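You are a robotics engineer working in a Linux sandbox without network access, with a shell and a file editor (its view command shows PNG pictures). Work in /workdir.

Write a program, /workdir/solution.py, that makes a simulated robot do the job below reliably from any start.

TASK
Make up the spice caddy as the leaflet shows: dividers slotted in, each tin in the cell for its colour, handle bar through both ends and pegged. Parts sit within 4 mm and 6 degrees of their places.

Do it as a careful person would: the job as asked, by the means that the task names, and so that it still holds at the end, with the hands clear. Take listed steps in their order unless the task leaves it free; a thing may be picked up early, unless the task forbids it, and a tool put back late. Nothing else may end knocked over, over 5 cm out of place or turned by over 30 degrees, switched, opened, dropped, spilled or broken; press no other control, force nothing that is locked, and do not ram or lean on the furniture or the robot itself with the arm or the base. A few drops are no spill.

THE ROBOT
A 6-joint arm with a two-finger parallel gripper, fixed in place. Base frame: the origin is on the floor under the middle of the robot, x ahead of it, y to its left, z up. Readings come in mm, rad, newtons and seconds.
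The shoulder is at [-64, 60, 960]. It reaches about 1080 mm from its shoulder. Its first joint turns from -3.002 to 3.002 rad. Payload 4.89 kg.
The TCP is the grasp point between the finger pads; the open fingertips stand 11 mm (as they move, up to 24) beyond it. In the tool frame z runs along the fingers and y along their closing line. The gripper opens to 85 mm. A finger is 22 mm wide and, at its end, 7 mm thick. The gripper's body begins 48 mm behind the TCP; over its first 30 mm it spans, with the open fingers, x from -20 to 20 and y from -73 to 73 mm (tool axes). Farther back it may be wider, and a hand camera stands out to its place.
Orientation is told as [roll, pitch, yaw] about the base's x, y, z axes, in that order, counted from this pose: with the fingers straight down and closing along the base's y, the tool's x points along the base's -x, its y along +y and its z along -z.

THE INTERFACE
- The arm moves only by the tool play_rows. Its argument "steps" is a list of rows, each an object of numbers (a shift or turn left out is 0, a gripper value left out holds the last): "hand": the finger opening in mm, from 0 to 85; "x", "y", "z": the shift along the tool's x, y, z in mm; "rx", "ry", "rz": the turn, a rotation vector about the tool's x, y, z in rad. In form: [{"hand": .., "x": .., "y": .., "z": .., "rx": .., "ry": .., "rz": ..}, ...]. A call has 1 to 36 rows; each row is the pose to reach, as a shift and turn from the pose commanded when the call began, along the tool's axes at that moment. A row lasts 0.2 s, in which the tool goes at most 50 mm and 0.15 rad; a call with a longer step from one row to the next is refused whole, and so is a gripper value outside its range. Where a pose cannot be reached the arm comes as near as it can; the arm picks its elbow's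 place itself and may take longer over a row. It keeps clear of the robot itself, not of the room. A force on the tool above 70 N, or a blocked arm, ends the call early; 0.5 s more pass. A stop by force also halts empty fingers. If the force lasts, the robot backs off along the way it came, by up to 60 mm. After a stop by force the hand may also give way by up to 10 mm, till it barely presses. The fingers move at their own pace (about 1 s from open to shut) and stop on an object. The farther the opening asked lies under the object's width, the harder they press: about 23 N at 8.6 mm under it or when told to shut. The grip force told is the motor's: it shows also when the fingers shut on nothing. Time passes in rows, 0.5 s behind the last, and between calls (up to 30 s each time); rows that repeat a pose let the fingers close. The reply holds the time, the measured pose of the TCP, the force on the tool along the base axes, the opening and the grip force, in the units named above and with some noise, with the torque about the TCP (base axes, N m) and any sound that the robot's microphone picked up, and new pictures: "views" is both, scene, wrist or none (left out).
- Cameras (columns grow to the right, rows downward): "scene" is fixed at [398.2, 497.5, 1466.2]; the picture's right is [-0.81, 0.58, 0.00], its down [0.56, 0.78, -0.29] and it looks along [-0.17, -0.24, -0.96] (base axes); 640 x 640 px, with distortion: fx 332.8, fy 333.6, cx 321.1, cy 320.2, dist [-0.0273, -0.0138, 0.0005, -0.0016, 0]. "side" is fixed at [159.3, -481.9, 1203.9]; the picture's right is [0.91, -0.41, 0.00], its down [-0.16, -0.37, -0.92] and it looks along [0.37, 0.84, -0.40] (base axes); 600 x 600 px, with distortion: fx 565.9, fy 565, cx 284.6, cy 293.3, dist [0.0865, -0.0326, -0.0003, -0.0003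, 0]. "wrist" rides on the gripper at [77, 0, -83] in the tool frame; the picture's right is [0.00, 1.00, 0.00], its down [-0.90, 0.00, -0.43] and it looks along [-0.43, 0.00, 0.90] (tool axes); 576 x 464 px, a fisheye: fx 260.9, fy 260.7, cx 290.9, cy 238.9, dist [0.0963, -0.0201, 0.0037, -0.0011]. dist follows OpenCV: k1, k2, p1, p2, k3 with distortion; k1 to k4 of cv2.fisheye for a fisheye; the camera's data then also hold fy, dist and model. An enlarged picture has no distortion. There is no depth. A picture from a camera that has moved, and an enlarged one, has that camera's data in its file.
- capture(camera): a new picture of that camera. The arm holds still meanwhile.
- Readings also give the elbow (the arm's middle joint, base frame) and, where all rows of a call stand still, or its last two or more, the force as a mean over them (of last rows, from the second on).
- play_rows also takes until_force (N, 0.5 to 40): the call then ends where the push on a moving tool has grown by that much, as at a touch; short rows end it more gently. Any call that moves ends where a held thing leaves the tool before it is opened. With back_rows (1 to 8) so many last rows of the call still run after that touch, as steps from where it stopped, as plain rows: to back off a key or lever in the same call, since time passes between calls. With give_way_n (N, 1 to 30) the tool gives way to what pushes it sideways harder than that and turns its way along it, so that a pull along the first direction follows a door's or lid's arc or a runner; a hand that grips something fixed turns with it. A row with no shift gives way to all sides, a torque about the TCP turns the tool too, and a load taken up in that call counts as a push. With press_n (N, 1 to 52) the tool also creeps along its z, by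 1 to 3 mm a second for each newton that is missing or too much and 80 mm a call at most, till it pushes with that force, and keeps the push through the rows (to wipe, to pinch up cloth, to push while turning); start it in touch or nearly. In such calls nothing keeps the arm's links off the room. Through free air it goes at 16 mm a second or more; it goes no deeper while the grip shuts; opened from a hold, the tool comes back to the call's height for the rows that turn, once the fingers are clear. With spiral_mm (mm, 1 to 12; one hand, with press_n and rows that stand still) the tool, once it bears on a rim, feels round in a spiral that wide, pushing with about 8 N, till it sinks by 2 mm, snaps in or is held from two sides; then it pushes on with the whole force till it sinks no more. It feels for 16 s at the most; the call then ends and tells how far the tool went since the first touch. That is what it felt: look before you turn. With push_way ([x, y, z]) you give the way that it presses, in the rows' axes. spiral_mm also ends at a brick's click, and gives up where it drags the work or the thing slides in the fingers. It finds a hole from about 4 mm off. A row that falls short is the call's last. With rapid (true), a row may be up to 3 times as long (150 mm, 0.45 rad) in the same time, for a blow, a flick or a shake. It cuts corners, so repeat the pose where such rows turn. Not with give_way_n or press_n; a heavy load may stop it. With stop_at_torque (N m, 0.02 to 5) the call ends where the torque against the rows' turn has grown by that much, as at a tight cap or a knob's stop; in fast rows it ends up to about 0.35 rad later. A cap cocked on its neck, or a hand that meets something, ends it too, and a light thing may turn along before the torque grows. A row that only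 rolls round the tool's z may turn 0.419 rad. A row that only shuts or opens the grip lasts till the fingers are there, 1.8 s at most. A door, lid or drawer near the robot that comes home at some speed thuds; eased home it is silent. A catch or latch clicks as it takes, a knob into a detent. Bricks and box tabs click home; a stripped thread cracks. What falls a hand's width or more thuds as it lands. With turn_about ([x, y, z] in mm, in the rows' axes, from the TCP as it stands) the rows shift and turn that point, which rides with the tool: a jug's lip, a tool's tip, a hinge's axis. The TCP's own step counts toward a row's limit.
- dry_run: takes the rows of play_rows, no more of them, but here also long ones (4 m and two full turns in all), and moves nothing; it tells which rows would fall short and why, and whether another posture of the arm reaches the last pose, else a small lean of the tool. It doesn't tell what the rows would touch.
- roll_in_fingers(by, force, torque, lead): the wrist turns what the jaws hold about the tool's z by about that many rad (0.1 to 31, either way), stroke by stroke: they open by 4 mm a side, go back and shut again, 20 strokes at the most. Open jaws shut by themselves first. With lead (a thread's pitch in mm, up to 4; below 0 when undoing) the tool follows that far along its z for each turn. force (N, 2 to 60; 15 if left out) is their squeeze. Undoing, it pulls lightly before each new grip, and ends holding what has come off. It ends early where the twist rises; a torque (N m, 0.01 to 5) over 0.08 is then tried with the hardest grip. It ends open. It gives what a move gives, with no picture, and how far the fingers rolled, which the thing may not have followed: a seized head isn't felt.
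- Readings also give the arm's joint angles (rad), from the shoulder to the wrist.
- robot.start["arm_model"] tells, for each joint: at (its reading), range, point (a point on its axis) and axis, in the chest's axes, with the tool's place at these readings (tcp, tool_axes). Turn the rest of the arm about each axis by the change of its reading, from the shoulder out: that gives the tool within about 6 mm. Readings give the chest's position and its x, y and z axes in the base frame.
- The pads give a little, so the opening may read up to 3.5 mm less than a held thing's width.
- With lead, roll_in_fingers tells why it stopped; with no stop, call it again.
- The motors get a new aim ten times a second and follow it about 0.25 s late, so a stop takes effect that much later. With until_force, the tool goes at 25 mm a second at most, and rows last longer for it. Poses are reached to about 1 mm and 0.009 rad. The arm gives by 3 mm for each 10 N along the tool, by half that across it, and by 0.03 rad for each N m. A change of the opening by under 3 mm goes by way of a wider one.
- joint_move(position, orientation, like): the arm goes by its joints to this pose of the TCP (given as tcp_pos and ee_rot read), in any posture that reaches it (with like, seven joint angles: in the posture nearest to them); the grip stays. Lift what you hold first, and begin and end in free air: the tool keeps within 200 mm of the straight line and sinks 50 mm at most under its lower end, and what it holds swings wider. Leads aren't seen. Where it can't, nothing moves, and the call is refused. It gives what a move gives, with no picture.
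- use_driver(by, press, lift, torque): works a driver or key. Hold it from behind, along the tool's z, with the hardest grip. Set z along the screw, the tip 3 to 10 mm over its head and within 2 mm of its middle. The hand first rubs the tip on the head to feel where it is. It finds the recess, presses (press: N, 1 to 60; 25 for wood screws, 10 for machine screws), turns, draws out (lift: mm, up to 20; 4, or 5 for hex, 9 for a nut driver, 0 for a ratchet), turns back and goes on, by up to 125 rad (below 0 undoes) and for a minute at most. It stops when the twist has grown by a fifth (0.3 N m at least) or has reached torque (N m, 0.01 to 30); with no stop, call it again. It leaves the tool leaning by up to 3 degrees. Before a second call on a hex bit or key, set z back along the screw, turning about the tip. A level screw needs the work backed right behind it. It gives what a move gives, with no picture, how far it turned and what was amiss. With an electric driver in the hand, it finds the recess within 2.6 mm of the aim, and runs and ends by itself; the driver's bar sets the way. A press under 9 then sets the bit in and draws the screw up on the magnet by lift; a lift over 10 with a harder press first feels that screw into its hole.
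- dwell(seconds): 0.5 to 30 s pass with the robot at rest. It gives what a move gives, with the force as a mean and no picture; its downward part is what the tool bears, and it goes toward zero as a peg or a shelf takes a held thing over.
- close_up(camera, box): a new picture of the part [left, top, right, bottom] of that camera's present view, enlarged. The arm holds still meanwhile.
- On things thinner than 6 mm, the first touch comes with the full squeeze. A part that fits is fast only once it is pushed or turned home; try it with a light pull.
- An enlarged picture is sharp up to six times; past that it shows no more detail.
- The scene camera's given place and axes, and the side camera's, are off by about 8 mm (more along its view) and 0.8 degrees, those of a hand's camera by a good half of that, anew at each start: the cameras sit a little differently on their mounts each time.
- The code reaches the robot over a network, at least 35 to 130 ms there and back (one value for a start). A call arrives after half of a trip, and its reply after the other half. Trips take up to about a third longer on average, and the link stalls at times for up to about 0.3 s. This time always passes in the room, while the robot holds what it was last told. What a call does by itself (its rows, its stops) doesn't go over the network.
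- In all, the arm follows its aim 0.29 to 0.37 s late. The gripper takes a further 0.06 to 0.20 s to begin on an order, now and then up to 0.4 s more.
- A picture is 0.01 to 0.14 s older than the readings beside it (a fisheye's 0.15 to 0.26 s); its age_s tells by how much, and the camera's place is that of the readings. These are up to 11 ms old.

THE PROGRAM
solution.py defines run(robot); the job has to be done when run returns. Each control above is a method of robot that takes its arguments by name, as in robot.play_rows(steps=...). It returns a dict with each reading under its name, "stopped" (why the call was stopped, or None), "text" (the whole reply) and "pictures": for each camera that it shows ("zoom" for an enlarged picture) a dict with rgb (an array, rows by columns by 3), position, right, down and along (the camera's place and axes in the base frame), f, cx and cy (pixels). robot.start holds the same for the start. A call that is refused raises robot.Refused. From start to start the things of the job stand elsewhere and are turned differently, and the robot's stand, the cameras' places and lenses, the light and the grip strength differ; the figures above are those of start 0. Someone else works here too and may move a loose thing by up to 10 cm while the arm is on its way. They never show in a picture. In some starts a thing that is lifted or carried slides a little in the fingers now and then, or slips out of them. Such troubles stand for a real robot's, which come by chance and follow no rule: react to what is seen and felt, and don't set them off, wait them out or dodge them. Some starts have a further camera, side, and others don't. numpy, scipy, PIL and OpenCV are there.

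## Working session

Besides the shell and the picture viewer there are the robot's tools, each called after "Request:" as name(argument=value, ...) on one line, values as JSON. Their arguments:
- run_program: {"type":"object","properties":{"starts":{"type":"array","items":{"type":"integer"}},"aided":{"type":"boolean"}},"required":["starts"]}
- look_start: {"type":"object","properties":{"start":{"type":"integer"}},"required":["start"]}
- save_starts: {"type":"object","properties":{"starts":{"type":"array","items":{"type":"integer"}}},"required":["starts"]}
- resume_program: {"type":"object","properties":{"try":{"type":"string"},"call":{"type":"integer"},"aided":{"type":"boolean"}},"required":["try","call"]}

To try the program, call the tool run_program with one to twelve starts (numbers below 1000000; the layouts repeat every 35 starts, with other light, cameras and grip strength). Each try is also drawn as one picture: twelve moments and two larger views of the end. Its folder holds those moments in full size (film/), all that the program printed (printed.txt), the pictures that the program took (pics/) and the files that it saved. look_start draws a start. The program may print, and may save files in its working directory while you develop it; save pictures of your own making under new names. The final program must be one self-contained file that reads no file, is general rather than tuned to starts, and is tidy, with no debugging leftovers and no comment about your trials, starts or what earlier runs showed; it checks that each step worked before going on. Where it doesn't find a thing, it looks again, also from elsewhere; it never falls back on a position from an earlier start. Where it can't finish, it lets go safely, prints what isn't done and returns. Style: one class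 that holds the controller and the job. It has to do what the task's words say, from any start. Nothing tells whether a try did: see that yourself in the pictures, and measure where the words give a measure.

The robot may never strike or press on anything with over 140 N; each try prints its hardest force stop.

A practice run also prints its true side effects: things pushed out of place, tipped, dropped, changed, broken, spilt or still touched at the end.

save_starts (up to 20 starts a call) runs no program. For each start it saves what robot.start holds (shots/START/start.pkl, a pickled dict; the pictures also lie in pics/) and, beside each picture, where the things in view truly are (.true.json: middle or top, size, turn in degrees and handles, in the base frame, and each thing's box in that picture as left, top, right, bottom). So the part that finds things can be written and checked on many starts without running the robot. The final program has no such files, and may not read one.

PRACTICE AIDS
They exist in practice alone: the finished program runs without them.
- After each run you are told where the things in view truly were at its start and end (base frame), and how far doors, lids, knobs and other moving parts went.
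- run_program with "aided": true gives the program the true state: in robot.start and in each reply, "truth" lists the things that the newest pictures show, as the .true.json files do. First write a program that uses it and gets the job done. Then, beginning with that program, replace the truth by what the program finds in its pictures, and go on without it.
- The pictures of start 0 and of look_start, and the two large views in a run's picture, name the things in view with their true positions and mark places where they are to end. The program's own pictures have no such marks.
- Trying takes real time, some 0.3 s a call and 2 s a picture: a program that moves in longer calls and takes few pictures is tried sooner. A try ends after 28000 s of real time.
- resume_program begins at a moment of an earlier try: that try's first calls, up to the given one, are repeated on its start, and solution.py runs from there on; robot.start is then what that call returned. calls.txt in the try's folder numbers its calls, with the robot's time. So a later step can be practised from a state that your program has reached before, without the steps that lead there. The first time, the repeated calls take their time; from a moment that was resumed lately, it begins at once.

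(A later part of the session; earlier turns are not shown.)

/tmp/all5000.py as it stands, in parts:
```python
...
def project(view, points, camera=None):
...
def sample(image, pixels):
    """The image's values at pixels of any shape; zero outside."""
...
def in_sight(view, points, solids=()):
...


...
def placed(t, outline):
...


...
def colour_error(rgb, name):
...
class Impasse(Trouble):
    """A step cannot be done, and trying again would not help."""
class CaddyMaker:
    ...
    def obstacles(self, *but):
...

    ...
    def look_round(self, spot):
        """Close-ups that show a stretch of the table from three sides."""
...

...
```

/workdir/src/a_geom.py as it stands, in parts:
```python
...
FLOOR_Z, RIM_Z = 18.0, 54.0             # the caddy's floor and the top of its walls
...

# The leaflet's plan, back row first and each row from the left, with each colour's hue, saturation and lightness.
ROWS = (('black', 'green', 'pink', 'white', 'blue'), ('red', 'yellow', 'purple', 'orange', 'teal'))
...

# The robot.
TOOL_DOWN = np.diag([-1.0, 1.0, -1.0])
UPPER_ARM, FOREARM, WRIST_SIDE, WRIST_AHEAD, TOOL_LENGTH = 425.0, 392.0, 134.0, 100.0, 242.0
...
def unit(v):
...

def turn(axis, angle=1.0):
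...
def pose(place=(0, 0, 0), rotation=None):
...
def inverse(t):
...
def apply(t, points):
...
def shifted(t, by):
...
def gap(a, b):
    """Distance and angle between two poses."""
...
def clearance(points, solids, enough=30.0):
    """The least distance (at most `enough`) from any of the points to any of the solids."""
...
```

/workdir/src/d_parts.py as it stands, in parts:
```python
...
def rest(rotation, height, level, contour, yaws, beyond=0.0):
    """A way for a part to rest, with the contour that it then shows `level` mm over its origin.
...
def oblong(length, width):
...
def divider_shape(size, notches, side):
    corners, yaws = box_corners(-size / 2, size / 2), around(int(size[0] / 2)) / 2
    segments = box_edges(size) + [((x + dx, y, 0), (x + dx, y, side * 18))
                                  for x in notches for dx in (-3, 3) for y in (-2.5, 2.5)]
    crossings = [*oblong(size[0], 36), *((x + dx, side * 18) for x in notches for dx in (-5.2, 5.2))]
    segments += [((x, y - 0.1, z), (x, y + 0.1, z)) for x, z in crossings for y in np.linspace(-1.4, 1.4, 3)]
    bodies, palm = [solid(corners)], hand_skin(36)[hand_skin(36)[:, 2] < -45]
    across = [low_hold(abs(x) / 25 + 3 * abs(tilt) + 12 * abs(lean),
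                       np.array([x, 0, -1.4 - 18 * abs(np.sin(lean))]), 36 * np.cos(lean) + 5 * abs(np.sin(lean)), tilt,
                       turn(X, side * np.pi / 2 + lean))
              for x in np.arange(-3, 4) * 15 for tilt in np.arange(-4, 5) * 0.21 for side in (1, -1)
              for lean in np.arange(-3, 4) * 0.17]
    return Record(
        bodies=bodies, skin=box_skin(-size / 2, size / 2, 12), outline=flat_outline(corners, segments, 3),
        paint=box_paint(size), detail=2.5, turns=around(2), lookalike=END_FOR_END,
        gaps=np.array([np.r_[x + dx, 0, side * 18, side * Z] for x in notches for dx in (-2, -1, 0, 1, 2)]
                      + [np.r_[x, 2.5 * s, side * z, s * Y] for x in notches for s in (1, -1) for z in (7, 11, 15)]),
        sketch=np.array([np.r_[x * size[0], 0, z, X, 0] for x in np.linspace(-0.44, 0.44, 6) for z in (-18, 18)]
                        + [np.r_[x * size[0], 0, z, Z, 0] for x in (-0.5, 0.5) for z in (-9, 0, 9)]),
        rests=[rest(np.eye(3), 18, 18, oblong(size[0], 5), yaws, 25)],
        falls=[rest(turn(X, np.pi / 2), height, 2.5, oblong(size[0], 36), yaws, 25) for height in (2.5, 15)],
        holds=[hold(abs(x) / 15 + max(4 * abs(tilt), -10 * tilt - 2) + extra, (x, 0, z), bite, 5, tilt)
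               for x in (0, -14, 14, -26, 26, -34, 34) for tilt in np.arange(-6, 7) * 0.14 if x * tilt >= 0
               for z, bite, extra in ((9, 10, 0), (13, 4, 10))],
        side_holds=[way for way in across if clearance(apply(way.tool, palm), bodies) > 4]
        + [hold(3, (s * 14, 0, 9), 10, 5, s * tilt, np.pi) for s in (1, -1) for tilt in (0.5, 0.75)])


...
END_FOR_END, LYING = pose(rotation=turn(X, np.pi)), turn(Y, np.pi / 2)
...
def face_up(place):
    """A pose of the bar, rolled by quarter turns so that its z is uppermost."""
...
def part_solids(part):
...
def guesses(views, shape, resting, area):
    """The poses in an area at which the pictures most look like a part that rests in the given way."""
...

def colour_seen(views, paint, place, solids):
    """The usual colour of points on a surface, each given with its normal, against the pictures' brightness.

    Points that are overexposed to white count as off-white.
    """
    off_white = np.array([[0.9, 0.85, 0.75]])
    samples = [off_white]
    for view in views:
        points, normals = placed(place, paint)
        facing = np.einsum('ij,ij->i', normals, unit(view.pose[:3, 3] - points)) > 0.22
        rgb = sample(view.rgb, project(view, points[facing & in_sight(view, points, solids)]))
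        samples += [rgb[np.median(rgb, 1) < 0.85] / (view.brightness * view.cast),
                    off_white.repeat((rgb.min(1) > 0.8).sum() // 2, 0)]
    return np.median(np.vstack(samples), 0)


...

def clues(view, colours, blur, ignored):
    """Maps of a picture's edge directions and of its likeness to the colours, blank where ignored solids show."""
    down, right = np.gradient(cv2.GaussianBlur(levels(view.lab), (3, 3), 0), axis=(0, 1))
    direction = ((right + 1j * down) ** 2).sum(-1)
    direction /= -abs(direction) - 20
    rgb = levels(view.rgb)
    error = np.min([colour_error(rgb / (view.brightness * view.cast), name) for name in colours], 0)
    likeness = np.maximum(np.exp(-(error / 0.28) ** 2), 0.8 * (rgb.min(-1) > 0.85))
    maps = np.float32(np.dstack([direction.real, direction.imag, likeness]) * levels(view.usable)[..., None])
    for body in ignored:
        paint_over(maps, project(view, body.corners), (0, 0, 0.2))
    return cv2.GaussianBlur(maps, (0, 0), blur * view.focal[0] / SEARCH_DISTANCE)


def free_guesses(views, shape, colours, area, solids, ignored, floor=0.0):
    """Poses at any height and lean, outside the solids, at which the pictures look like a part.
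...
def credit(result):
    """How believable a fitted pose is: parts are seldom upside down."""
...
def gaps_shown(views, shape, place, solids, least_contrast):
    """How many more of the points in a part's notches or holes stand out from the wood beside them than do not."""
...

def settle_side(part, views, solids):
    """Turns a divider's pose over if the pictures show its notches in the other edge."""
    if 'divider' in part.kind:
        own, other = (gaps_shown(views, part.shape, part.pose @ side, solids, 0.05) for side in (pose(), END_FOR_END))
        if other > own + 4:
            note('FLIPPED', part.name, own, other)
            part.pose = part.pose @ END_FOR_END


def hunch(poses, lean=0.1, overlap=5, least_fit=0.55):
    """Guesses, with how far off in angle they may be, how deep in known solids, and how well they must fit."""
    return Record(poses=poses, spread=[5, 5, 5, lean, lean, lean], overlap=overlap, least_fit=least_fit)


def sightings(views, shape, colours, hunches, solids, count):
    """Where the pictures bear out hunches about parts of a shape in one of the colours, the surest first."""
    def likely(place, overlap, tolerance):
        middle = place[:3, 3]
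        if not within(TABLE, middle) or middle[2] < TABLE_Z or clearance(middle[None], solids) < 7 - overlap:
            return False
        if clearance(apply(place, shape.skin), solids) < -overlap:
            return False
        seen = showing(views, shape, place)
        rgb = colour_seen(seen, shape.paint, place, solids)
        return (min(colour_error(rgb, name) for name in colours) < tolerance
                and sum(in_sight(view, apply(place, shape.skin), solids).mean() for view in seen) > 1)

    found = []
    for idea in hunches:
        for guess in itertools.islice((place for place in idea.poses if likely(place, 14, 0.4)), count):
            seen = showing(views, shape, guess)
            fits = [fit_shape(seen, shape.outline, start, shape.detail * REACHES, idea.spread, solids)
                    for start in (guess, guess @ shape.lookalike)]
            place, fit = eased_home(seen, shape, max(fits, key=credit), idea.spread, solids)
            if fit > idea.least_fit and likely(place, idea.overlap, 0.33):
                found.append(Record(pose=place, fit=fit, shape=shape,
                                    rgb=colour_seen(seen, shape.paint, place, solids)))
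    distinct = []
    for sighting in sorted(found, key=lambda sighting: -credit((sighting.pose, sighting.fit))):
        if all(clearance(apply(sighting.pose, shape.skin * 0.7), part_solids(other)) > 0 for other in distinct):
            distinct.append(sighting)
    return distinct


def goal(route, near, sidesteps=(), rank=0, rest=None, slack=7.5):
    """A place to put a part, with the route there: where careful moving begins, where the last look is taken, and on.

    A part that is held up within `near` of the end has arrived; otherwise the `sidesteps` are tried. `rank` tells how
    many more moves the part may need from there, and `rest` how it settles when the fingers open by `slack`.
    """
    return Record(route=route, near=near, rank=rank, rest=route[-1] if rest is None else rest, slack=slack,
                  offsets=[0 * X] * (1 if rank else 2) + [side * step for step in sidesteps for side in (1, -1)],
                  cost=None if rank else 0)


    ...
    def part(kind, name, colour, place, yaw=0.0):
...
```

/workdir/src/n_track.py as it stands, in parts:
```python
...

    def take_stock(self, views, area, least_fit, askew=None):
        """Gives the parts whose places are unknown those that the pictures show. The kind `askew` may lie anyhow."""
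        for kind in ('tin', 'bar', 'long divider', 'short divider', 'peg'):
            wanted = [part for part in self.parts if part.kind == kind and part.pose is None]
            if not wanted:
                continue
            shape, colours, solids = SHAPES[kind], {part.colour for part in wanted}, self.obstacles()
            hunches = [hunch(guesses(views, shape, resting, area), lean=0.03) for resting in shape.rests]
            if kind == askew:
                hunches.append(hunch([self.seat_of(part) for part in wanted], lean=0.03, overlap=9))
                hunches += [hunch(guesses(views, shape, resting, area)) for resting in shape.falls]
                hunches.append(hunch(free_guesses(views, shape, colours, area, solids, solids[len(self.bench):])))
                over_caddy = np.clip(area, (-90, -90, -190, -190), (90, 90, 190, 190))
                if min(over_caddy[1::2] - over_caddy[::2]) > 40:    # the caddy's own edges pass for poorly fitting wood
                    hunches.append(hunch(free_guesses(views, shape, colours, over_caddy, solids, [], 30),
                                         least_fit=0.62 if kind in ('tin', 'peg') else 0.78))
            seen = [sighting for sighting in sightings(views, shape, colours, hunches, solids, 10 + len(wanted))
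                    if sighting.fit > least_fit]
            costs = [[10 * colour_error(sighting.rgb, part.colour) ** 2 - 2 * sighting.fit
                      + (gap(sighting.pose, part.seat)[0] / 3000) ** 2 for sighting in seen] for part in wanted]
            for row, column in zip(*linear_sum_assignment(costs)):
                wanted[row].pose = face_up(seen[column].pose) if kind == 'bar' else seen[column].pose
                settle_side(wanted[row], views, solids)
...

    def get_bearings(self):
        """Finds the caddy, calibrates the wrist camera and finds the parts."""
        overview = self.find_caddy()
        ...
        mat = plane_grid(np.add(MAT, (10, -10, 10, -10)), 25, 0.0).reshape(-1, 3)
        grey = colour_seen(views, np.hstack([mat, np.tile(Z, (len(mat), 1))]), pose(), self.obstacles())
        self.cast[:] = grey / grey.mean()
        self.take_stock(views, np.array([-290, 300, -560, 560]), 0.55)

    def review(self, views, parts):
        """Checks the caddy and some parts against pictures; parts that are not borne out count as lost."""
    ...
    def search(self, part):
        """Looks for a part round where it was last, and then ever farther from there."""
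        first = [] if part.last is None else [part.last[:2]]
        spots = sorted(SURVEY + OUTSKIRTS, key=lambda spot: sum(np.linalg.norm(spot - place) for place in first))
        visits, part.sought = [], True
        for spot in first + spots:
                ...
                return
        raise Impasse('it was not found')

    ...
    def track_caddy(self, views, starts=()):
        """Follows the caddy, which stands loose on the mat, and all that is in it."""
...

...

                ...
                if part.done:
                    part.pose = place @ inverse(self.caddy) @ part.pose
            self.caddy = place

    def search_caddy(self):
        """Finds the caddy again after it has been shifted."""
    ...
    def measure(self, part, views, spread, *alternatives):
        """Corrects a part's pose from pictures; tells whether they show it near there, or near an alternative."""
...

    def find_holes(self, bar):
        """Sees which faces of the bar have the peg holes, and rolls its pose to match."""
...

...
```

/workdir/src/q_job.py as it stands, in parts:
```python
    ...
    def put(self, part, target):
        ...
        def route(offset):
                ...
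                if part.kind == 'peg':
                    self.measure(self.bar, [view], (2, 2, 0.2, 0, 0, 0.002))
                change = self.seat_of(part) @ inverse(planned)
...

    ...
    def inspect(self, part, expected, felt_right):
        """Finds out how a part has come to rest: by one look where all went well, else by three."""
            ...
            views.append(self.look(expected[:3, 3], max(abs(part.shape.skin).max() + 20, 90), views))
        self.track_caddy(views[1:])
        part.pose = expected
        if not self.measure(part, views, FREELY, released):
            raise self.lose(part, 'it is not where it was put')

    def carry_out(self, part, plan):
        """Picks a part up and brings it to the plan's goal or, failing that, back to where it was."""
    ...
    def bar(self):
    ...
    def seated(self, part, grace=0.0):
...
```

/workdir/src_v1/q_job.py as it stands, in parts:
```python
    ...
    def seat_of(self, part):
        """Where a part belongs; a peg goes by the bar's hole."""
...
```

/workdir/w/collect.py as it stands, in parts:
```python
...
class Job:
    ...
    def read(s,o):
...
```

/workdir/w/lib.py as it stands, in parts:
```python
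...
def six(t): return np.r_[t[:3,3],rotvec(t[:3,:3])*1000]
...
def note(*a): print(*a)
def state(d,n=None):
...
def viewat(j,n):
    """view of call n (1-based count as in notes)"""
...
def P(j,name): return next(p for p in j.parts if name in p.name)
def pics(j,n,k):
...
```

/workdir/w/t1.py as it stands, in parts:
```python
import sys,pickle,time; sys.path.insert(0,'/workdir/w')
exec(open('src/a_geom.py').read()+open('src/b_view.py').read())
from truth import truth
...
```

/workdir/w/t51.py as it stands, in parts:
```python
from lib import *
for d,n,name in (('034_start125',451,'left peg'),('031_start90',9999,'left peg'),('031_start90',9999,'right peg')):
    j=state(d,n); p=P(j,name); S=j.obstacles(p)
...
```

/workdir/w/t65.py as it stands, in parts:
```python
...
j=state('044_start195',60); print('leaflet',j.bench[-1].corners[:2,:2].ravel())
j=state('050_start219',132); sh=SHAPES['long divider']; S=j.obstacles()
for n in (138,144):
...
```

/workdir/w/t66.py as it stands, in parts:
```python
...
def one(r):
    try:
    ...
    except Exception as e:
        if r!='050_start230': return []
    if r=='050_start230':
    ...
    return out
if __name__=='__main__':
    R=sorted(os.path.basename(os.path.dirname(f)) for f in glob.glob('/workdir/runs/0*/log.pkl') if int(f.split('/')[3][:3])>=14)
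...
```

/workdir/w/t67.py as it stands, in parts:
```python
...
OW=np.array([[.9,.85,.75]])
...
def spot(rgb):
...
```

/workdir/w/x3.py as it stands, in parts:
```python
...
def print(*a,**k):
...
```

```bash
cd /workdir/w; cat > t69.py <<'E'
from t67 import *
def est(R):
    ok=np.median(R[:,:3],1)<.85
    return np.median(np.vstack([OW,R[ok,3:6],OW.repeat((R[:,:3].min(1)>.8).sum()//2,0)]),0)
def top(R):
    T=R[(R[:,6]>.6)&(R[:,:3].max(1)<CL)]
    return np.median(T[:,3:6],0) if len(T)>max(5,.5*(R[:,6]>.6).sum()) else np.full(3,np.nan)
CL=.93
L=np.array([N.index(d[1]) for d in D]); A=np.array([est(d[3]) for d in D]); B=np.array([top(d[3]) for d in D]); has=~np.isnan(B[:,0]); ly=np.array([d[2] for d in D])
SB=spot(np.nan_to_num(B)); C=np.array([np.median(SB[(L==k)&has&~ly],0) for k in range(10)])
EA=np.array([colour_error(A,n) for n in N]).T; EB=cdist(SB,C); i=np.arange(len(L))
for k,c in enumerate(C):
    m=L==k; l=np.exp(c[2]/.3)-.05
    print(N[k],(round(float(np.degrees(np.arctan2(c[1],c[0]))%360)),round(float(np.hypot(*c[:2])/min(1,l/.35)),2),round(float(l),2)),'has',int(has[m&~ly].sum()),'/',int((m&~ly).sum()),'lid',np.percentile(EB[m&has&~ly,k],[90,100])*100,'lying',np.sort(EB[m&has&ly,k])[-2:]*100,'side',np.sort(EA[m,k])[-3:]*100,'nolid',np.sort(EA[m&~(has&~ly),k])[-2:]*100)
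runs=np.array([d[0] for d in D])
for name,E in (('old',EA**2),('lid',np.where((has&~ly)[:,None],EB,EA)**2),('both',np.where((has&~ly)[:,None],(EB**2+EA**2)/2,EA**2))):
    M=[]
    for r in set(runs):
        e=E[runs==r]; d=np.diag(e); s=e+e.T-d[:,None]-d+np.eye(10)*9; a,b=np.unravel_index(s.argmin(),s.shape); M.append((round(float(s.min()),3),N[a],N[b]))
    print(name,'wrong',(E.argmin(1)!=L).sum(),sorted(M)[:4])
E
python3 t69.py
```

```text
black (224, 0.03, 0.31) has 69 / 69 lid [11.  18.6] lying [11.4 13.2] side [20.7 24.  29.9] nolid [12.2 15.5]
green (127, 0.55, 0.78) has 67 / 67 lid [ 7.8 23.6] lying [8.3 8.6] side [27.7 29.1 34.6] nolid [13.1 16.7]
pink (339, 0.31, 1.23) has 9 / 70 lid [21.2 36.4] lying [ 8.2 14.2] side [18.3 18.7 28.8] nolid [18.3 18.7]
white (185, 0.04, 1.28) has 12 / 70 lid [ 5.6 11.9] lying [1.4 2.3] side [20.1 20.3 22.6] nolid [20.3 22.6]
blue (217, 0.71, 1.03) has 54 / 60 lid [10.2 30.2] lying [9.3 9.6] side [25.9 26.2 28.6] nolid [26.2 28.6]
red (2, 0.76, 1.01) has 45 / 77 lid [ 8.7 14.1] lying [5.9 8.3] side [29.9 33.4 34.1] nolid [33.4 34.1]
yellow (51, 0.71, 1.15) has 9 / 71 lid [32.1 32.3] lying [19.7 44.1] side [19.4 22.2 22.5] nolid [22.2 22.5]
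purple (267, 0.55, 0.87) has 66 / 67 lid [ 7.4 14.2] lying [8.4 8.9] side [20.8 23.3 27.7] nolid [20.8 23.3]
orange (28, 0.73, 1.13) has 8 / 63 lid [12.5 18.4] lying [11.6 13.8] side [19.  22.5 33.7] nolid [22.5 33.7]
teal (182, 0.72, 0.85) has 60 / 63 lid [10.8 29.8] lying [11.8 20. ] side [30.2 30.5 43.5] nolid [24.5 26.5]
old wrong 19 [(0.019, 'pink', 'white'), (0.034, 'pink', 'white'), (0.05, 'red', 'orange'), (0.054, 'pink', 'red')]
lid wrong 13 [(-0.023, 'pink', 'white'), (0.034, 'pink', 'white'), (0.05, 'red', 'orange'), (0.054, 'pink', 'red')]
both wrong 14 [(0.034, 'pink', 'white'), (0.05, 'red', 'orange'), (0.054, 'pink', 'red'), (0.06, 'yellow', 'orange')]
```

```bash
cd /workdir; cp -r src /tmp/src_bak; python3 - <<'E'
def sub(f,a,b,n=1):
    s=open(f).read(); assert s.count(a)==n,(f,a,s.count(a)); open(f,'w').write(s.replace(a,b))
def between(f,a,b,new):
    s=open(f).read(); i=s.index(a); k=s.index(b,i); open(f,'w').write(s[:i]+new+s[k:])
between('src/a_geom.py',"# The leaflet's plan","\n# The robot.",'''# The leaflet's plan, back row first and each row from the left.
ROWS = (('black', 'green', 'pink', 'white', 'blue'), ('red', 'yellow', 'purple', 'orange', 'teal'))

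# Each colour's hue, saturation and lightness: all over and, for the deep ones, on faces that are lit from above.
COLOURS = {'black': [(30, 0.2, 0.26), (224, 0.03, 0.31)], 'green': [(112, 0.48, 0.52), (127, 0.55, 0.78)],
           'blue': [(224, 0.47, 0.53), (217, 0.71, 1.0)], 'red': [(6, 0.77, 0.65), (2, 0.76, 1.0)],
           'purple': [(280, 0.41, 0.52), (267, 0.55, 0.87)], 'teal': [(177, 0.48, 0.5), (182, 0.72, 0.85)],
           'pink': [(352, 0.4, 0.72)], 'white': [(33, 0.18, 0.75)], 'yellow': [(45, 0.8, 0.77)],
           'orange': [(26, 0.77, 0.83)], 'brass': [(39, 0.77, 0.6)], 'walnut': [(22, 0.5, 0.6)],
           'birch': [(38, 0.32, 0.75)]}
''')
f='src/d_parts.py'
between(f,"def colour_seen(","def clues(",'''def tones_seen(views, paint, place, solids):
    """The usual colour of points on a surface, each given with its normal, against the pictures' brightness.

    Points that are overexposed to white count as off-white. The colour of those that face upward follows as a second
    tone, unless they are overexposed.
    """
    points, normals = placed(place, paint)
    samples = [np.zeros((0, 7))]
    for view in views:
        seen = (np.einsum('ij,ij->i', normals, unit(view.pose[:3, 3] - points)) > 0.22) & in_sight(view, points, solids)
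        rgb = sample(view.rgb, project(view, points[seen]))
        samples.append(np.hstack([rgb, rgb / (view.brightness * view.cast), normals[seen, 2:]]))
    raw, even, facing = np.hsplit(np.vstack(samples), (3, 6))
    off_white = np.tile([0.9, 0.85, 0.75], (1 + (raw.min(1) > 0.8).sum() // 2, 1))
    usual = np.median(np.vstack([even[np.median(raw, 1) < 0.85], off_white]), 0)
    lit = even[(facing[:, 0] > 0.6) & (raw.max(1) < 0.93)]
    return [usual, np.median(lit, 0)] if len(lit) > max(5, (facing > 0.6).sum() / 2) else [usual]


def colour_error(rgb, reference):
    def spot(hue, saturation, lightness):
        chroma = saturation * np.minimum(1, lightness / 0.35) * np.exp(1j * np.radians(hue))
        return np.stack([chroma.real, chroma.imag, 0.3 * np.log(lightness + 0.05)], -1)

    hsv = cv2.cvtColor(np.float32(rgb).reshape(1, -1, 3), cv2.COLOR_RGB2HSV)[0]
    return np.linalg.norm(spot(*hsv.T) - spot(*reference), axis=-1).reshape(np.shape(rgb)[:-1])


def unlikeness(tones, name):
    return np.mean([colour_error(rgb, reference) for rgb, reference in zip(tones, COLOURS[name])])


''')
sub(f,"""    error = np.min([colour_error(rgb / (view.brightness * view.cast), name) for name in colours], 0)
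""","""    error = np.min([colour_error(rgb / (view.brightness * view.cast), reference)
                    for name in colours for reference in COLOURS[name]], 0)
""")
between(f,"def settle_side(","def hunch(",'''def right_side_up(views, shape, place, solids):
    """A divider's pose, turned over if the pictures show its notches in the other edge."""
    own, other = (gaps_shown(views, shape, place @ side, solids, 0.05) for side in (pose(), END_FOR_END))
    return place @ END_FOR_END if other > own + 4 else place


''')
sub(f,"""        rgb = colour_seen(seen, shape.paint, place, solids)
        return (min(colour_error(rgb, name) for name in colours) < tolerance""","""        tones = tones_seen(seen, shape.paint, place, solids)
        return (min(unlikeness(tones, name) for name in colours) < tolerance""")
sub(f,"likely(place, 14, 0.4)","likely(place, 14, 0.43)")
between(f,"            if fit > idea.least_fit and likely","def goal(",'''            if fit > idea.least_fit and likely(place, idea.overlap, 0.43 if fit > 0.8 else 0.33):
                found.append(Record(pose=place, fit=fit, shape=shape))
    found = distinct(found, [])
    for sighting in found:
        blinds = solids + [body for other in found if other is not sighting and other.fit > 0.7
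                           for body in part_solids(other)]
        sighting.tones = tones_seen(views, shape.paint, sighting.pose, blinds)
    return found


def distinct(found, known):
    """The surest of the sightings, without those that overlap one another or a known part."""
    result = []
    for sighting in sorted(found, key=lambda sighting: -credit((sighting.pose, sighting.fit))):
        core = apply(sighting.pose, sighting.shape.skin * 0.7)
        if all(clearance(core, part_solids(other)) > 0 for other in result + known):
            result.append(sighting)
    return result


''')
sub(f,"""        falls=[rest(turn(X, np.pi / 2), height, 2.5, oblong(size[0], 36), yaws, 25) for height in (2.5, 15)],
""","""        falls=[rest(turn(X, np.pi / 2), z + 2.5, 2.5, oblong(size[0], 36), yaws, 25) for z in (0, 12.5, RIM_Z)]
        + [rest(np.eye(3), RIM_Z + 18, 18, oblong(size[0], 5), yaws, 25)],
""")
f='src/n_track.py'
between(f,"    def take_stock(","        for kind in ('tin'",'''    def missing(self):
        """The parts whose places are unknown, kind by kind, the most striking first."""
        for kind in ('tin', 'bar', 'long divider', 'short divider', 'peg'):
            wanted = [part for part in self.parts if part.kind == kind and part.pose is None]
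            if wanted:
                yield wanted

    def spot_parts(self, wanted, views, area, askew):
        """The sightings in an area of missing parts of one kind, which may lie anyhow if they are `askew`."""
        kind, shape = wanted[0].kind, wanted[0].shape
        colours, solids = {part.colour for part in wanted}, self.obstacles()
        hunches = [hunch(guesses(views, shape, resting, area), lean=0.03) for resting in shape.rests]
        if askew:
            on_caddy = 0.62 if kind in ('tin', 'peg') else 0.78     # its own edges pass for poorly fitting wood
            hunches.append(hunch([self.seat_of(part) for part in wanted], lean=0.03, overlap=9))
            hunches += [hunch(guesses(views, shape, fall, area), least_fit=on_caddy if fall.height > RIM_Z else 0.55)
                        for fall in shape.falls]
            hunches.append(hunch(free_guesses(views, shape, colours, area, solids, solids[len(self.bench):])))
            overlap = np.clip(area, (-90, -90, -190, -190), (90, 90, 190, 190))
            if min(overlap[1::2] - overlap[::2]) > 40:
                hunches.append(hunch(free_guesses(views, shape, colours, overlap, solids, [], 30), least_fit=on_caddy))
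        found = sightings(views, shape, colours, hunches, solids, 10 + len(wanted))
        for sighting in found:
            if 'divider' in kind:
                sighting.pose = right_side_up(views, shape, sighting.pose, solids)
            elif kind == 'bar':
                sighting.pose = face_up(sighting.pose)
        return found

    def claim(self, wanted, found, least_fit):
        """Shares out the sightings that fit well enough among missing parts of one kind, by their colours."""
        shape = wanted[0].shape
        found = distinct([sighting for sighting in found if sighting.shape is shape and sighting.fit > least_fit],
                         [part for part in self.parts if part.shape is shape and part.pose is not None])
        costs = [[10 * unlikeness(sighting.tones, part.colour) ** 2 - 4 * sighting.fit
                  + (gap(sighting.pose, part.seat)[0] / 3000) ** 2 for sighting in found] for part in wanted]
        for row, column in zip(*linear_sum_assignment(costs)):
            wanted[row].pose = found[column].pose
            note('found', wanted[row].name, found[column].pose[:3, 3], found[column].pose[:3, 2], round(found[column].fit, 2), round(unlikeness(found[column].tones, wanted[row].colour), 2), len(found))

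@@''')
between(f,"@@","    def get_bearings(","")
sub(f,"""grey = colour_seen(views, np.hstack([mat, np.tile(Z, (len(mat), 1))]), pose(), self.obstacles())
""","""grey = tones_seen(views, np.hstack([mat, np.tile(Z, (len(mat), 1))]), pose(), self.obstacles())[0]
""")
sub(f,"""        self.take_stock(views, np.array([-290, 300, -560, 560]), 0.55)
""","""        for wanted in self.missing():
            self.claim(wanted, self.spot_parts(wanted, views, np.array([-290, 300, -560, 560]), False), 0.55)
""")
between(f,"        visits, part.sought","        raise Impasse('it was not found')",'''        found, part.sought = [], True
        for count, spot in enumerate(first + spots):
            views, area = self.look_round(spot), np.repeat(spot, 2) + np.array([-170, 170, -170, 170])
            self.review(views, filter(self.loose, self.parts))
            for wanted in self.missing():
                sought = wanted[0].kind == part.kind
                found += self.spot_parts(wanted, views, area, sought)
                self.claim(wanted, found, 0.8 if count < 4 or not sought else 0.55 if spot is spots[-1] else 0.68)
            if part.pose is not None:
                return
''')
sub(f,'''round where it was last, and then ever farther from there."""''','''round where it was last, and then ever farther off and with ever lower demands."""''')
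sub(f,"""            part.pose = place
            if len(views) > 1:
                settle_side(part, views, solids)
""","""            may_have_turned = len(views) > 1 and 'divider' in part.kind
            part.pose = right_side_up(views, part.shape, place, solids) if may_have_turned else place
""")
sub(f,"""    def find_holes(""",'''    def track_bar(self, views):
        """Follows the threaded bar, which slides along itself at a touch."""
        self.measure(self.bar, views, (2, 2, 0.2, 0, 0, 0.002), *(self.bar.pose @ pose(x * X) for x in (-8, -4, 4, 8)))

    def find_holes(''')
f='src/q_job.py'
sub(f,"self.measure(self.bar, [view], (2, 2, 0.2, 0, 0, 0.002))","self.track_bar([view])")
sub(f,"""        self.track_caddy(views[1:])
        part.pose = expected
""","""        self.track_caddy(views[1:])
        part.pose = expected
        if part.kind == 'peg' and self.seated(part, 2):
            self.track_bar(views)
            part.pose = self.seat_of(part)
""")
E
grep -n "colour_seen\|take_stock\|settle_side" src/*; cat > w/t70.py <<'E'
from lib import *
import lib
def replay(run,n,name):
    j=state(run,n); k=[j.n]
    def lr(spot):
        k[0]+=6
        if not j.D['log'][k[0]-1][2]['pictures']: raise Impasse('out of views')
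        return pics(j,k[0],3)
    j.look_round=lr; t=time.time()
    try: j.search(P(j,name))
    except Impasse as e: print(e)
    print(run,'spots',(k[0]-j.n)//6,round(time.time()-t))
lib.note=lambda *a:print(*a) if a[0]=='found' else 0
if __name__=='__main__':
    replay('050_start219',132,'long')
    j=state('050_start230',51); V=pics(j,51,24)
    for p in j.parts: p.pose=None
    w=next(j.missing()); F=j.spot_parts(w,V,np.array([-290,300,-560,560]),False); lib.note=lambda *a:print(a[1][:-4],a[2][:2].round(),a[5],end='; '); j.claim(w,F,.55); print()
    lib.note=lambda *a:print(*a) if a[0] in('measure','seated?') else 0
    j=state('050_start220',451); p=P(j,'right peg'); V=[viewat(j,n) for n in (468,470,472)]; it=iter(V)
    j.close_up=lambda p:next(it); j.look=lambda *a:next(it); p.pose=shifted(j.seat_of(p),10*Z); j.inspect(p,j.seat_of(p),False); j.seated(p)
    j=state('050_start220'); print(j.n,six(inverse(j.seat_of(j.bar))@j.bar.pose)[:3],[(p.pose[:3,3],p.pose[:3,2]) for p in j.parts[-2:]])
E
cd w; python3 t70.py
```

```text
found long divider [ 1.   3.  72.4] [-0. -0.  1.] 0.92 0.16 1
050_start219 spots 1 51
black [122. 328.] 0.08; green [ 182. -255.] 0.2; pink [ 48. 315.] 0.08; white [-186. -325.] 0.07; blue [-202. -390.] 0.11; red [ -10. -412.] 0.07; yellow [-171.  349.] 0.13; purple [  81. -230.] 0.09; orange [-52. 416.] 0.08; teal [ 36. 399.] 0.25; 
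seated? right peg [0.  0.1 0.5] [ 0. -0.]
measure handle bar [-0.1  4.4 -0.1] [ 0.  -0.  -2.3] 0.9 3
measure right peg [ 0.2  0.1 -1.1] [17.9 15.   0.2] 0.87 3
seated? right peg [ 0.2  0.1 -1.1] [ 0.9 -1. ]
786 [ 0.   0.1 -0.8] [(array([   1.6, -169.9,  159.1]), array([-0., -0.,  1.])), (array([  -0.6, -167.5,  154.3]), array([ 0., -0.,  1.]))]
```

```bash
cd /workdir; ls; wc -l src/*; cat w/mk.sh
```

```text
pics
runs
shots
solution.py
src
src_v1
start0
w
   316 src/a_geom.py
    75 src/b_view.py
   206 src/c_edge.py
   455 src/d_parts.py
   256 src/m_arm.py
   201 src/n_track.py
   191 src/p_plan.py
   296 src/q_job.py
  1996 total
#!/bin/bash
cd /workdir
if [ "$1" = final ]; then cat src/[a-z]_*.py | grep -v -E '(^|[ :])note\(' > solution.py; else cat src/[a-z]_*.py w/dev.py $1 > solution.py; fi
python3 -c "import solution" && wc -l solution.py
```

```bash
cd /workdir; cat src/q_job.py
```

```text
    # ------------------------------------------------------------ handling parts

    def let_go(self, opening):
        """Opens the fingers and draws the hand back along itself."""
        if self.held:
            self.held.pose, self.held = self.tool @ self.in_hand, None
        self.grip(opening)
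        path = list(itertools.takewhile(lambda tool: self.solve(tool) is not None,
                                        line(self.tool, self.tool @ pose(-HOVER * Z), 12)))
        self.play(path + path[-1:] * 2)

    def grasp(self, part, pick):
        """Takes hold of a part after a last look at it; tells False if that look calls for a new plan."""
        def miss(why):
            self.misses.append(tool)
            self.let_go(pick.opening)
            return self.lose(part, why)

        self.travel(pick.tool @ pose(-HOVER * Z), pick.opening)
        planned = part.pose
        found_again = part.last is not None and np.linalg.norm(part.last - planned[:3, 3]) < 5
        if not self.measure(part, [self.close_up(part)], LEVEL) and not found_again:
            raise self.lose(part, 'it is no longer where it was')
        tool = part.pose @ inverse(planned) @ pick.tool
        if gap(tool, pick.tool)[0] > 3 or gap(tool, pick.tool)[1] > 0.04:
            return False
        part.last = None
        arrived = self.feel([tool @ pose(-40 * Z), tool], 4)
        if gap(self.tool, tool)[0] > (4 if arrived else 2):
            raise miss('the fingers met something on their way to it')
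        self.grip(pick.width - 12)
        note('grasp', part.name, six(inverse(tool) @ self.tool), self.opening, self.force)
        if not -min(4.5, pick.width / 2) < self.opening - pick.width < 2.5:
            if 'divider' in part.kind:      # one that lay aslant rears up between the pads, and is left on its edge
                self.grip(0)
            raise miss('the fingers did not close on it as planned')
        self.held, self.bite, self.sag = part, self.opening, -self.tool[2, :3]
        self.in_hand = pose((inverse(self.tool) @ tool)[:3, 3] * [1, 0, 1]) @ inverse(pick.way.tool)
        return True

    def guide(self, route, force, beyond=0.0):
        """Feels the held part along a route, and on by `beyond`; tells by how much it stopped short of the end."""
        direction = unit(route[-1][:3, 3] - route[-2][:3, 3])
        tools = [place @ inverse(self.in_hand) for place in (*route[:-1], shifted(route[-1], beyond * direction))]
        short = np.inf
        for _ in range(3):
            arrived = self.feel(tools, force)
            note('guide', six(inverse(route[-1]) @ self.tool @ self.in_hand), self.force, arrived)
            before, short = short, (tools[-1] - self.tool)[:3, 3] @ direction - beyond
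            if arrived or short < 1.5 or short > before - 1.5:
                break
            tools = [tool for tool in tools if (tool - self.tool)[:3, 3] @ direction > -1]
        return short

    def feel_for_hole(self):
        """Rubs the held peg round on the rim that it bears on until it sinks in; tells how far it sank."""
        before = self.tool
        self.play([self.commanded] * 2, press_n=6, spiral_mm=4, push_way=(-before[2, :3]).tolist())
        note('spiral', (self.tool - before)[:3, 3])
        return (before - self.tool)[2, 3]

    def back_out(self, route):
        """Takes the held part back to the beginning of the route on which it was held up."""
        direction, place = unit(route[-1][:3, 3] - route[-2][:3, 3]), self.tool @ self.in_hand
        behind = route[:1] + [step for step in route[1:] if (place - step)[:3, 3] @ direction > 1]
        self.feel([step @ inverse(self.in_hand) for step in behind[::-1]], 15)

    def put(self, part, target):
        """Brings the held part to a goal, lets it go and sees how it rests; tells False if its seat won't take it."""
        def route(offset):
            view, change = self.check_hold(), pose()
            if not target.rank:
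                self.track_caddy([self.picture()])
                if part.kind == 'peg':
                    self.track_bar([view])
                change = self.seat_of(part) @ inverse(planned)
            return [change @ shifted(place, target.rest[:3, :3] @ offset * (place is not target.route[-1]))
                    for place in target.route]

        planned = None if target.rank else self.seat_of(part)
        force = 12 if 'divider' in part.kind and not target.rank else 6
        beyond = 0 if part.kind == 'bar' and not target.rank else 3
        self.travel(target.route[0] @ inverse(self.in_hand))
        for offset in target.offsets:
            way = route(offset)
            if self.caddy_lost and not target.rank:
                return False
            self.guide(way[:2], 4)
            way = route(offset)
            short = self.guide(way[1:], force, beyond)
            if part.kind == 'peg' and short > target.near:
                short -= self.feel_for_hole()
            if short < target.near or (target.rank and offset is target.offsets[-1]):
                self.let_go(self.bite + target.slack)
                self.inspect(part, way[-1] @ inverse(target.route[-1]) @ target.rest, short < 2)
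                return True
            self.back_out(way)
        return False

    def inspect(self, part, expected, felt_right):
        """Finds out how a part has come to rest: by one look where all went well, else by three."""
        released, part.pose = part.pose, expected
        views = [self.close_up(part)]
        if felt_right and gap(released, expected)[0] < 3 and self.measure(part, views, (2, 2, 0.5, 0.01, 0.01, 0.02)):
            if gap(part.pose, expected)[0] < 2 and gap(part.pose, expected)[1] < 0.04:
                return
        for _ in range(2):
            views.append(self.look(expected[:3, 3], max(abs(part.shape.skin).max() + 20, 90), views))
        self.track_caddy(views[1:])
        part.pose = expected
        if part.kind == 'peg' and self.seated(part, 2):
            self.track_bar(views)
            part.pose = self.seat_of(part)
        if not self.measure(part, views, FREELY, released):
            raise self.lose(part, 'it is not where it was put')

    def carry_out(self, part, plan):
        """Picks a part up and brings it to the plan's goal or, failing that, back to where it was."""
        note('plan', part.name, round(plan.cost, 1), 'hold', six(plan.pick.way.tool @ pose(rotation=TOOL_DOWN)), plan.pick.opening, 'to', plan.goal.rank, plan.goal.rest[:3, 3])
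        if not self.grasp(part, plan.pick):
            return
        origin = self.tool @ self.in_hand
        self.play(line(self.tool, shifted(self.tool, min(40, gap(origin, plan.goal.route[0])[0]) * Z), 8))
        if self.force[2] < -8:
            self.feel([origin @ inverse(self.in_hand)], 15)
            self.let_go(plan.pick.opening)
            raise Impasse('it is jammed')
        try:
            if not self.put(part, plan.goal):
                raise Trouble('it did not go in')
        finally:
            if self.held:
                self.put(part, goal(from_above(origin, (65, 42, 0)), 7, [2.5 * Y, 5 * Y], 1))
                self.caddy_lost = True      # the tries may have shifted it

    def draw_through(self, bar):
        """Takes the threaded bar near its leading end and draws it through the second hole to its seat."""
        seat = self.seat_of(bar)
        if seat[:3, 0] @ bar.pose[:3, 0] < 0:
            seat = seat @ pose(rotation=turn(Z, np.pi))
        behind = (inverse(seat) @ bar.pose)[0, 3]
        creep = [np.sign(behind) * x for x in np.arange(48, 33, -1.5) if x < abs(behind)]
        route = [seat @ pose(x * X) for x in (behind, *creep, 0)]
        solids, options = self.obstacles(bar), []
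        for x, tilt, angle in itertools.product((120, 90, 60), (0, -0.3, 0.3), around(2)):
            way = hold((120 - x) / 15 + 5 * abs(tilt), (-np.sign(behind) * np.cos(angle) * x, 0, 0), 5.5, 16, tilt)
            tools = [place @ pose(rotation=turn(Z, angle)) @ way.tool for place in (bar.pose, seat)]
            stages = [(tool @ pose(-back * Z), 30) for tool in tools for back in (0, HOVER)]
            options.append(Record(cost=way.cost + self.effort(stages, solids, AWKWARD), tool=tools[0], opening=30,
                                  width=16, angle=angle, way=way))
        pick = min(options, key=lambda option: option.cost)
        note('draw', behind, pick.cost)
        if np.isinf(pick.cost):
            raise Impasse('it cannot be reached')
        if self.grasp(bar, pick):
            short = self.guide([place @ pose(rotation=turn(Z, pick.angle)) for place in route], 8)
            self.let_go(30)
            self.inspect(bar, bar.pose, short < 2)

    def make_room(self, part):
        """A loose neighbour that keeps the hand from a part, with a plan to move it aside."""
        others = [other for other in filter(self.loose, self.parts)
                  if other is not part and not (other is self.bar and self.threaded(other))]
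        others.sort(key=lambda other: clearance(apply(part.pose, part.shape.skin), part_solids(other), 300))
        for other in others[:3]:
            with supposing(other, None):
                plan = self.plan(part, self.ways_in(part) + self.stopovers(part))
            aside = [Record(**{**vars(stop), 'cost': 0}) for stop in self.stopovers(other)
                     if gap(stop.rest, part.pose)[0] > 130 and gap(stop.rest, other.pose)[0] > 30] if plan else []
            plan = self.plan(other, aside)
            if plan:
                return other, plan
        return part, None

    def drag_clear(self, part):
        """Sets the shut fingers on a lying part that cannot be grasped, and draws it toward open ground."""
        drag = (part.kind == 'bar' or abs(part.pose[2, 2]) < 0.8) and self.plan_drag(part)
        if not drag:
            raise Impasse('no way to take it was found')
        note('drag', part.name, drag.shift, drag.tool[:3, 2])
        self.travel(drag.tool @ pose(-HOVER * Z), 0)
        planned = part.pose
        if self.measure(part, [self.close_up(part)], LEVEL):
            tool = shifted(drag.tool, (part.pose - planned)[:3, 3])
            if not self.feel([shifted(tool, 3 * Z), shifted(tool, -4 * Z)], 3) and gap(self.tool, tool)[0] < 6:
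                self.play(line(self.commanded, shifted(self.commanded, drag.shift), 4),
                          press_n=3, push_way=(-tool[2, :3]).tolist(), give_way_n=6)
                note('dragged', (self.tool - tool)[:3, 3], self.force)
            self.play([shifted(self.commanded, 4 * Z)])
            self.let_go(0)
        raise self.lose(part, 'it had to be drawn clear')

    # ------------------------------------------------------------ the job

    @property
    def bar(self):
        return next(part for part in self.parts if part.kind == 'bar')

    def loose(self, part):
        return part.pose is not None and not part.done

    def seated(self, part, grace=0.0):
        error = inverse(self.seat_of(part)) @ part.pose
        if np.linalg.norm(error[:3, 3]) < 30: note('seated?', part.name, error[:3, 3], error[:2, 2] * 57)
        leeway = np.add({'bar': (1.3, 3), 'peg': 3.2}.get(part.kind, 2.6), grace)
        return np.linalg.norm(error[:2, 3] / leeway) < 1 and -4 < error[2, 3] < 2.5 and error[2, 2] > np.cos(0.08)

    def threaded(self, bar):
        """Whether the bar passes through one of the caddy's holes."""
        holes = apply(inverse(bar.pose) @ self.caddy, [(0, side * (END_IN + END_OUT) / 2, HOLE_Z) for side in (1, -1)])
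        return (abs(holes) < BAR / 2).all(1).any()

    def advance(self, part):
        """Takes a part one move nearer to its seat."""
        if part.kind == 'bar':
            if self.threaded(part):
                return self.draw_through(part)
            self.find_holes(part)
        plan = self.plan_for(part)
        if not plan:
            part, plan = self.make_room(part)
        if not plan:
            return self.drag_clear(part)
        try:
            self.carry_out(part, plan)
        except Blocked:
            self.misses.append(plan.pick.tool)
            raise

    def fit_in(self, part):
        """Works on a part until it is seen in its seat, or nothing more can be done."""
        for _ in range(14):
            try:
                if self.caddy_lost:
                    self.search_caddy()
                if part.pose is None:
                    self.search(part)
                self.round_up()
                if not self.seated(part):
                    self.advance(part)
                part.done = self.seated(part)
                if part.done:
                    return
            except Trouble as trouble:
                note('TROUBLE', part.name, trouble)
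                print(f'{part.name}: {trouble}')
                if self.held:
                    raise
                if isinstance(trouble, Impasse):
                    return

    def check_work(self, parts):
        """Looks at the caddy from all sides to see whether parts have stayed in their seats."""
        views = [view for side in (1, -1) for view in self.look_round(apply(self.caddy, 90 * side * Y)[:2])]
        self.review(views, [part for part in parts if part.pose is not None])
        for part in parts:
            part.done = part.pose is not None and self.seated(part, 0.6)

    def make_up(self):
        """Does the leaflet's steps in turn. What is stuck or disturbed gets another turn before the next step."""
        self.get_bearings()
        due = []
        for kind, step in itertools.groupby(self.parts, key=lambda part: part.kind):
            due += step
            for _ in range(3):
                for part in due:
                    if not part.done:
                        self.fit_in(part)
                self.check_work([part for part in due if part.kind == kind or 'divider' not in part.kind])
                if all(part.done for part in due):
                    break
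            if not all(part.done for part in due if part.kind == kind):
                raise Impasse(f'the step with the {kind} could not be finished')

    def stand_back(self):
        """Sets down whatever is still held, and takes the hand away."""
        if self.held:
            self.feel([shifted(self.tool, -self.tool[2, 3] * Z)], 4)
            self.let_go(self.bite + 8)
        joints = self.raised(self.tool, 330)
        if joints is not None:
            self.travel(self.tool_at(joints))

    def work_through(self):
        for task in (self.make_up, self.stand_back):
            try:
                task()
            except Exception as trouble:
                note('STOPPED', _tb.format_exc()[-500:])
                print(f'Stopped: {trouble}')
        missing = [part.name for part in self.parts if not part.done]
        print(f"Not in place: {', '.join(missing)}" if missing else 'The caddy is made up.')


def run(robot):
    CaddyMaker(robot).work_through()
```

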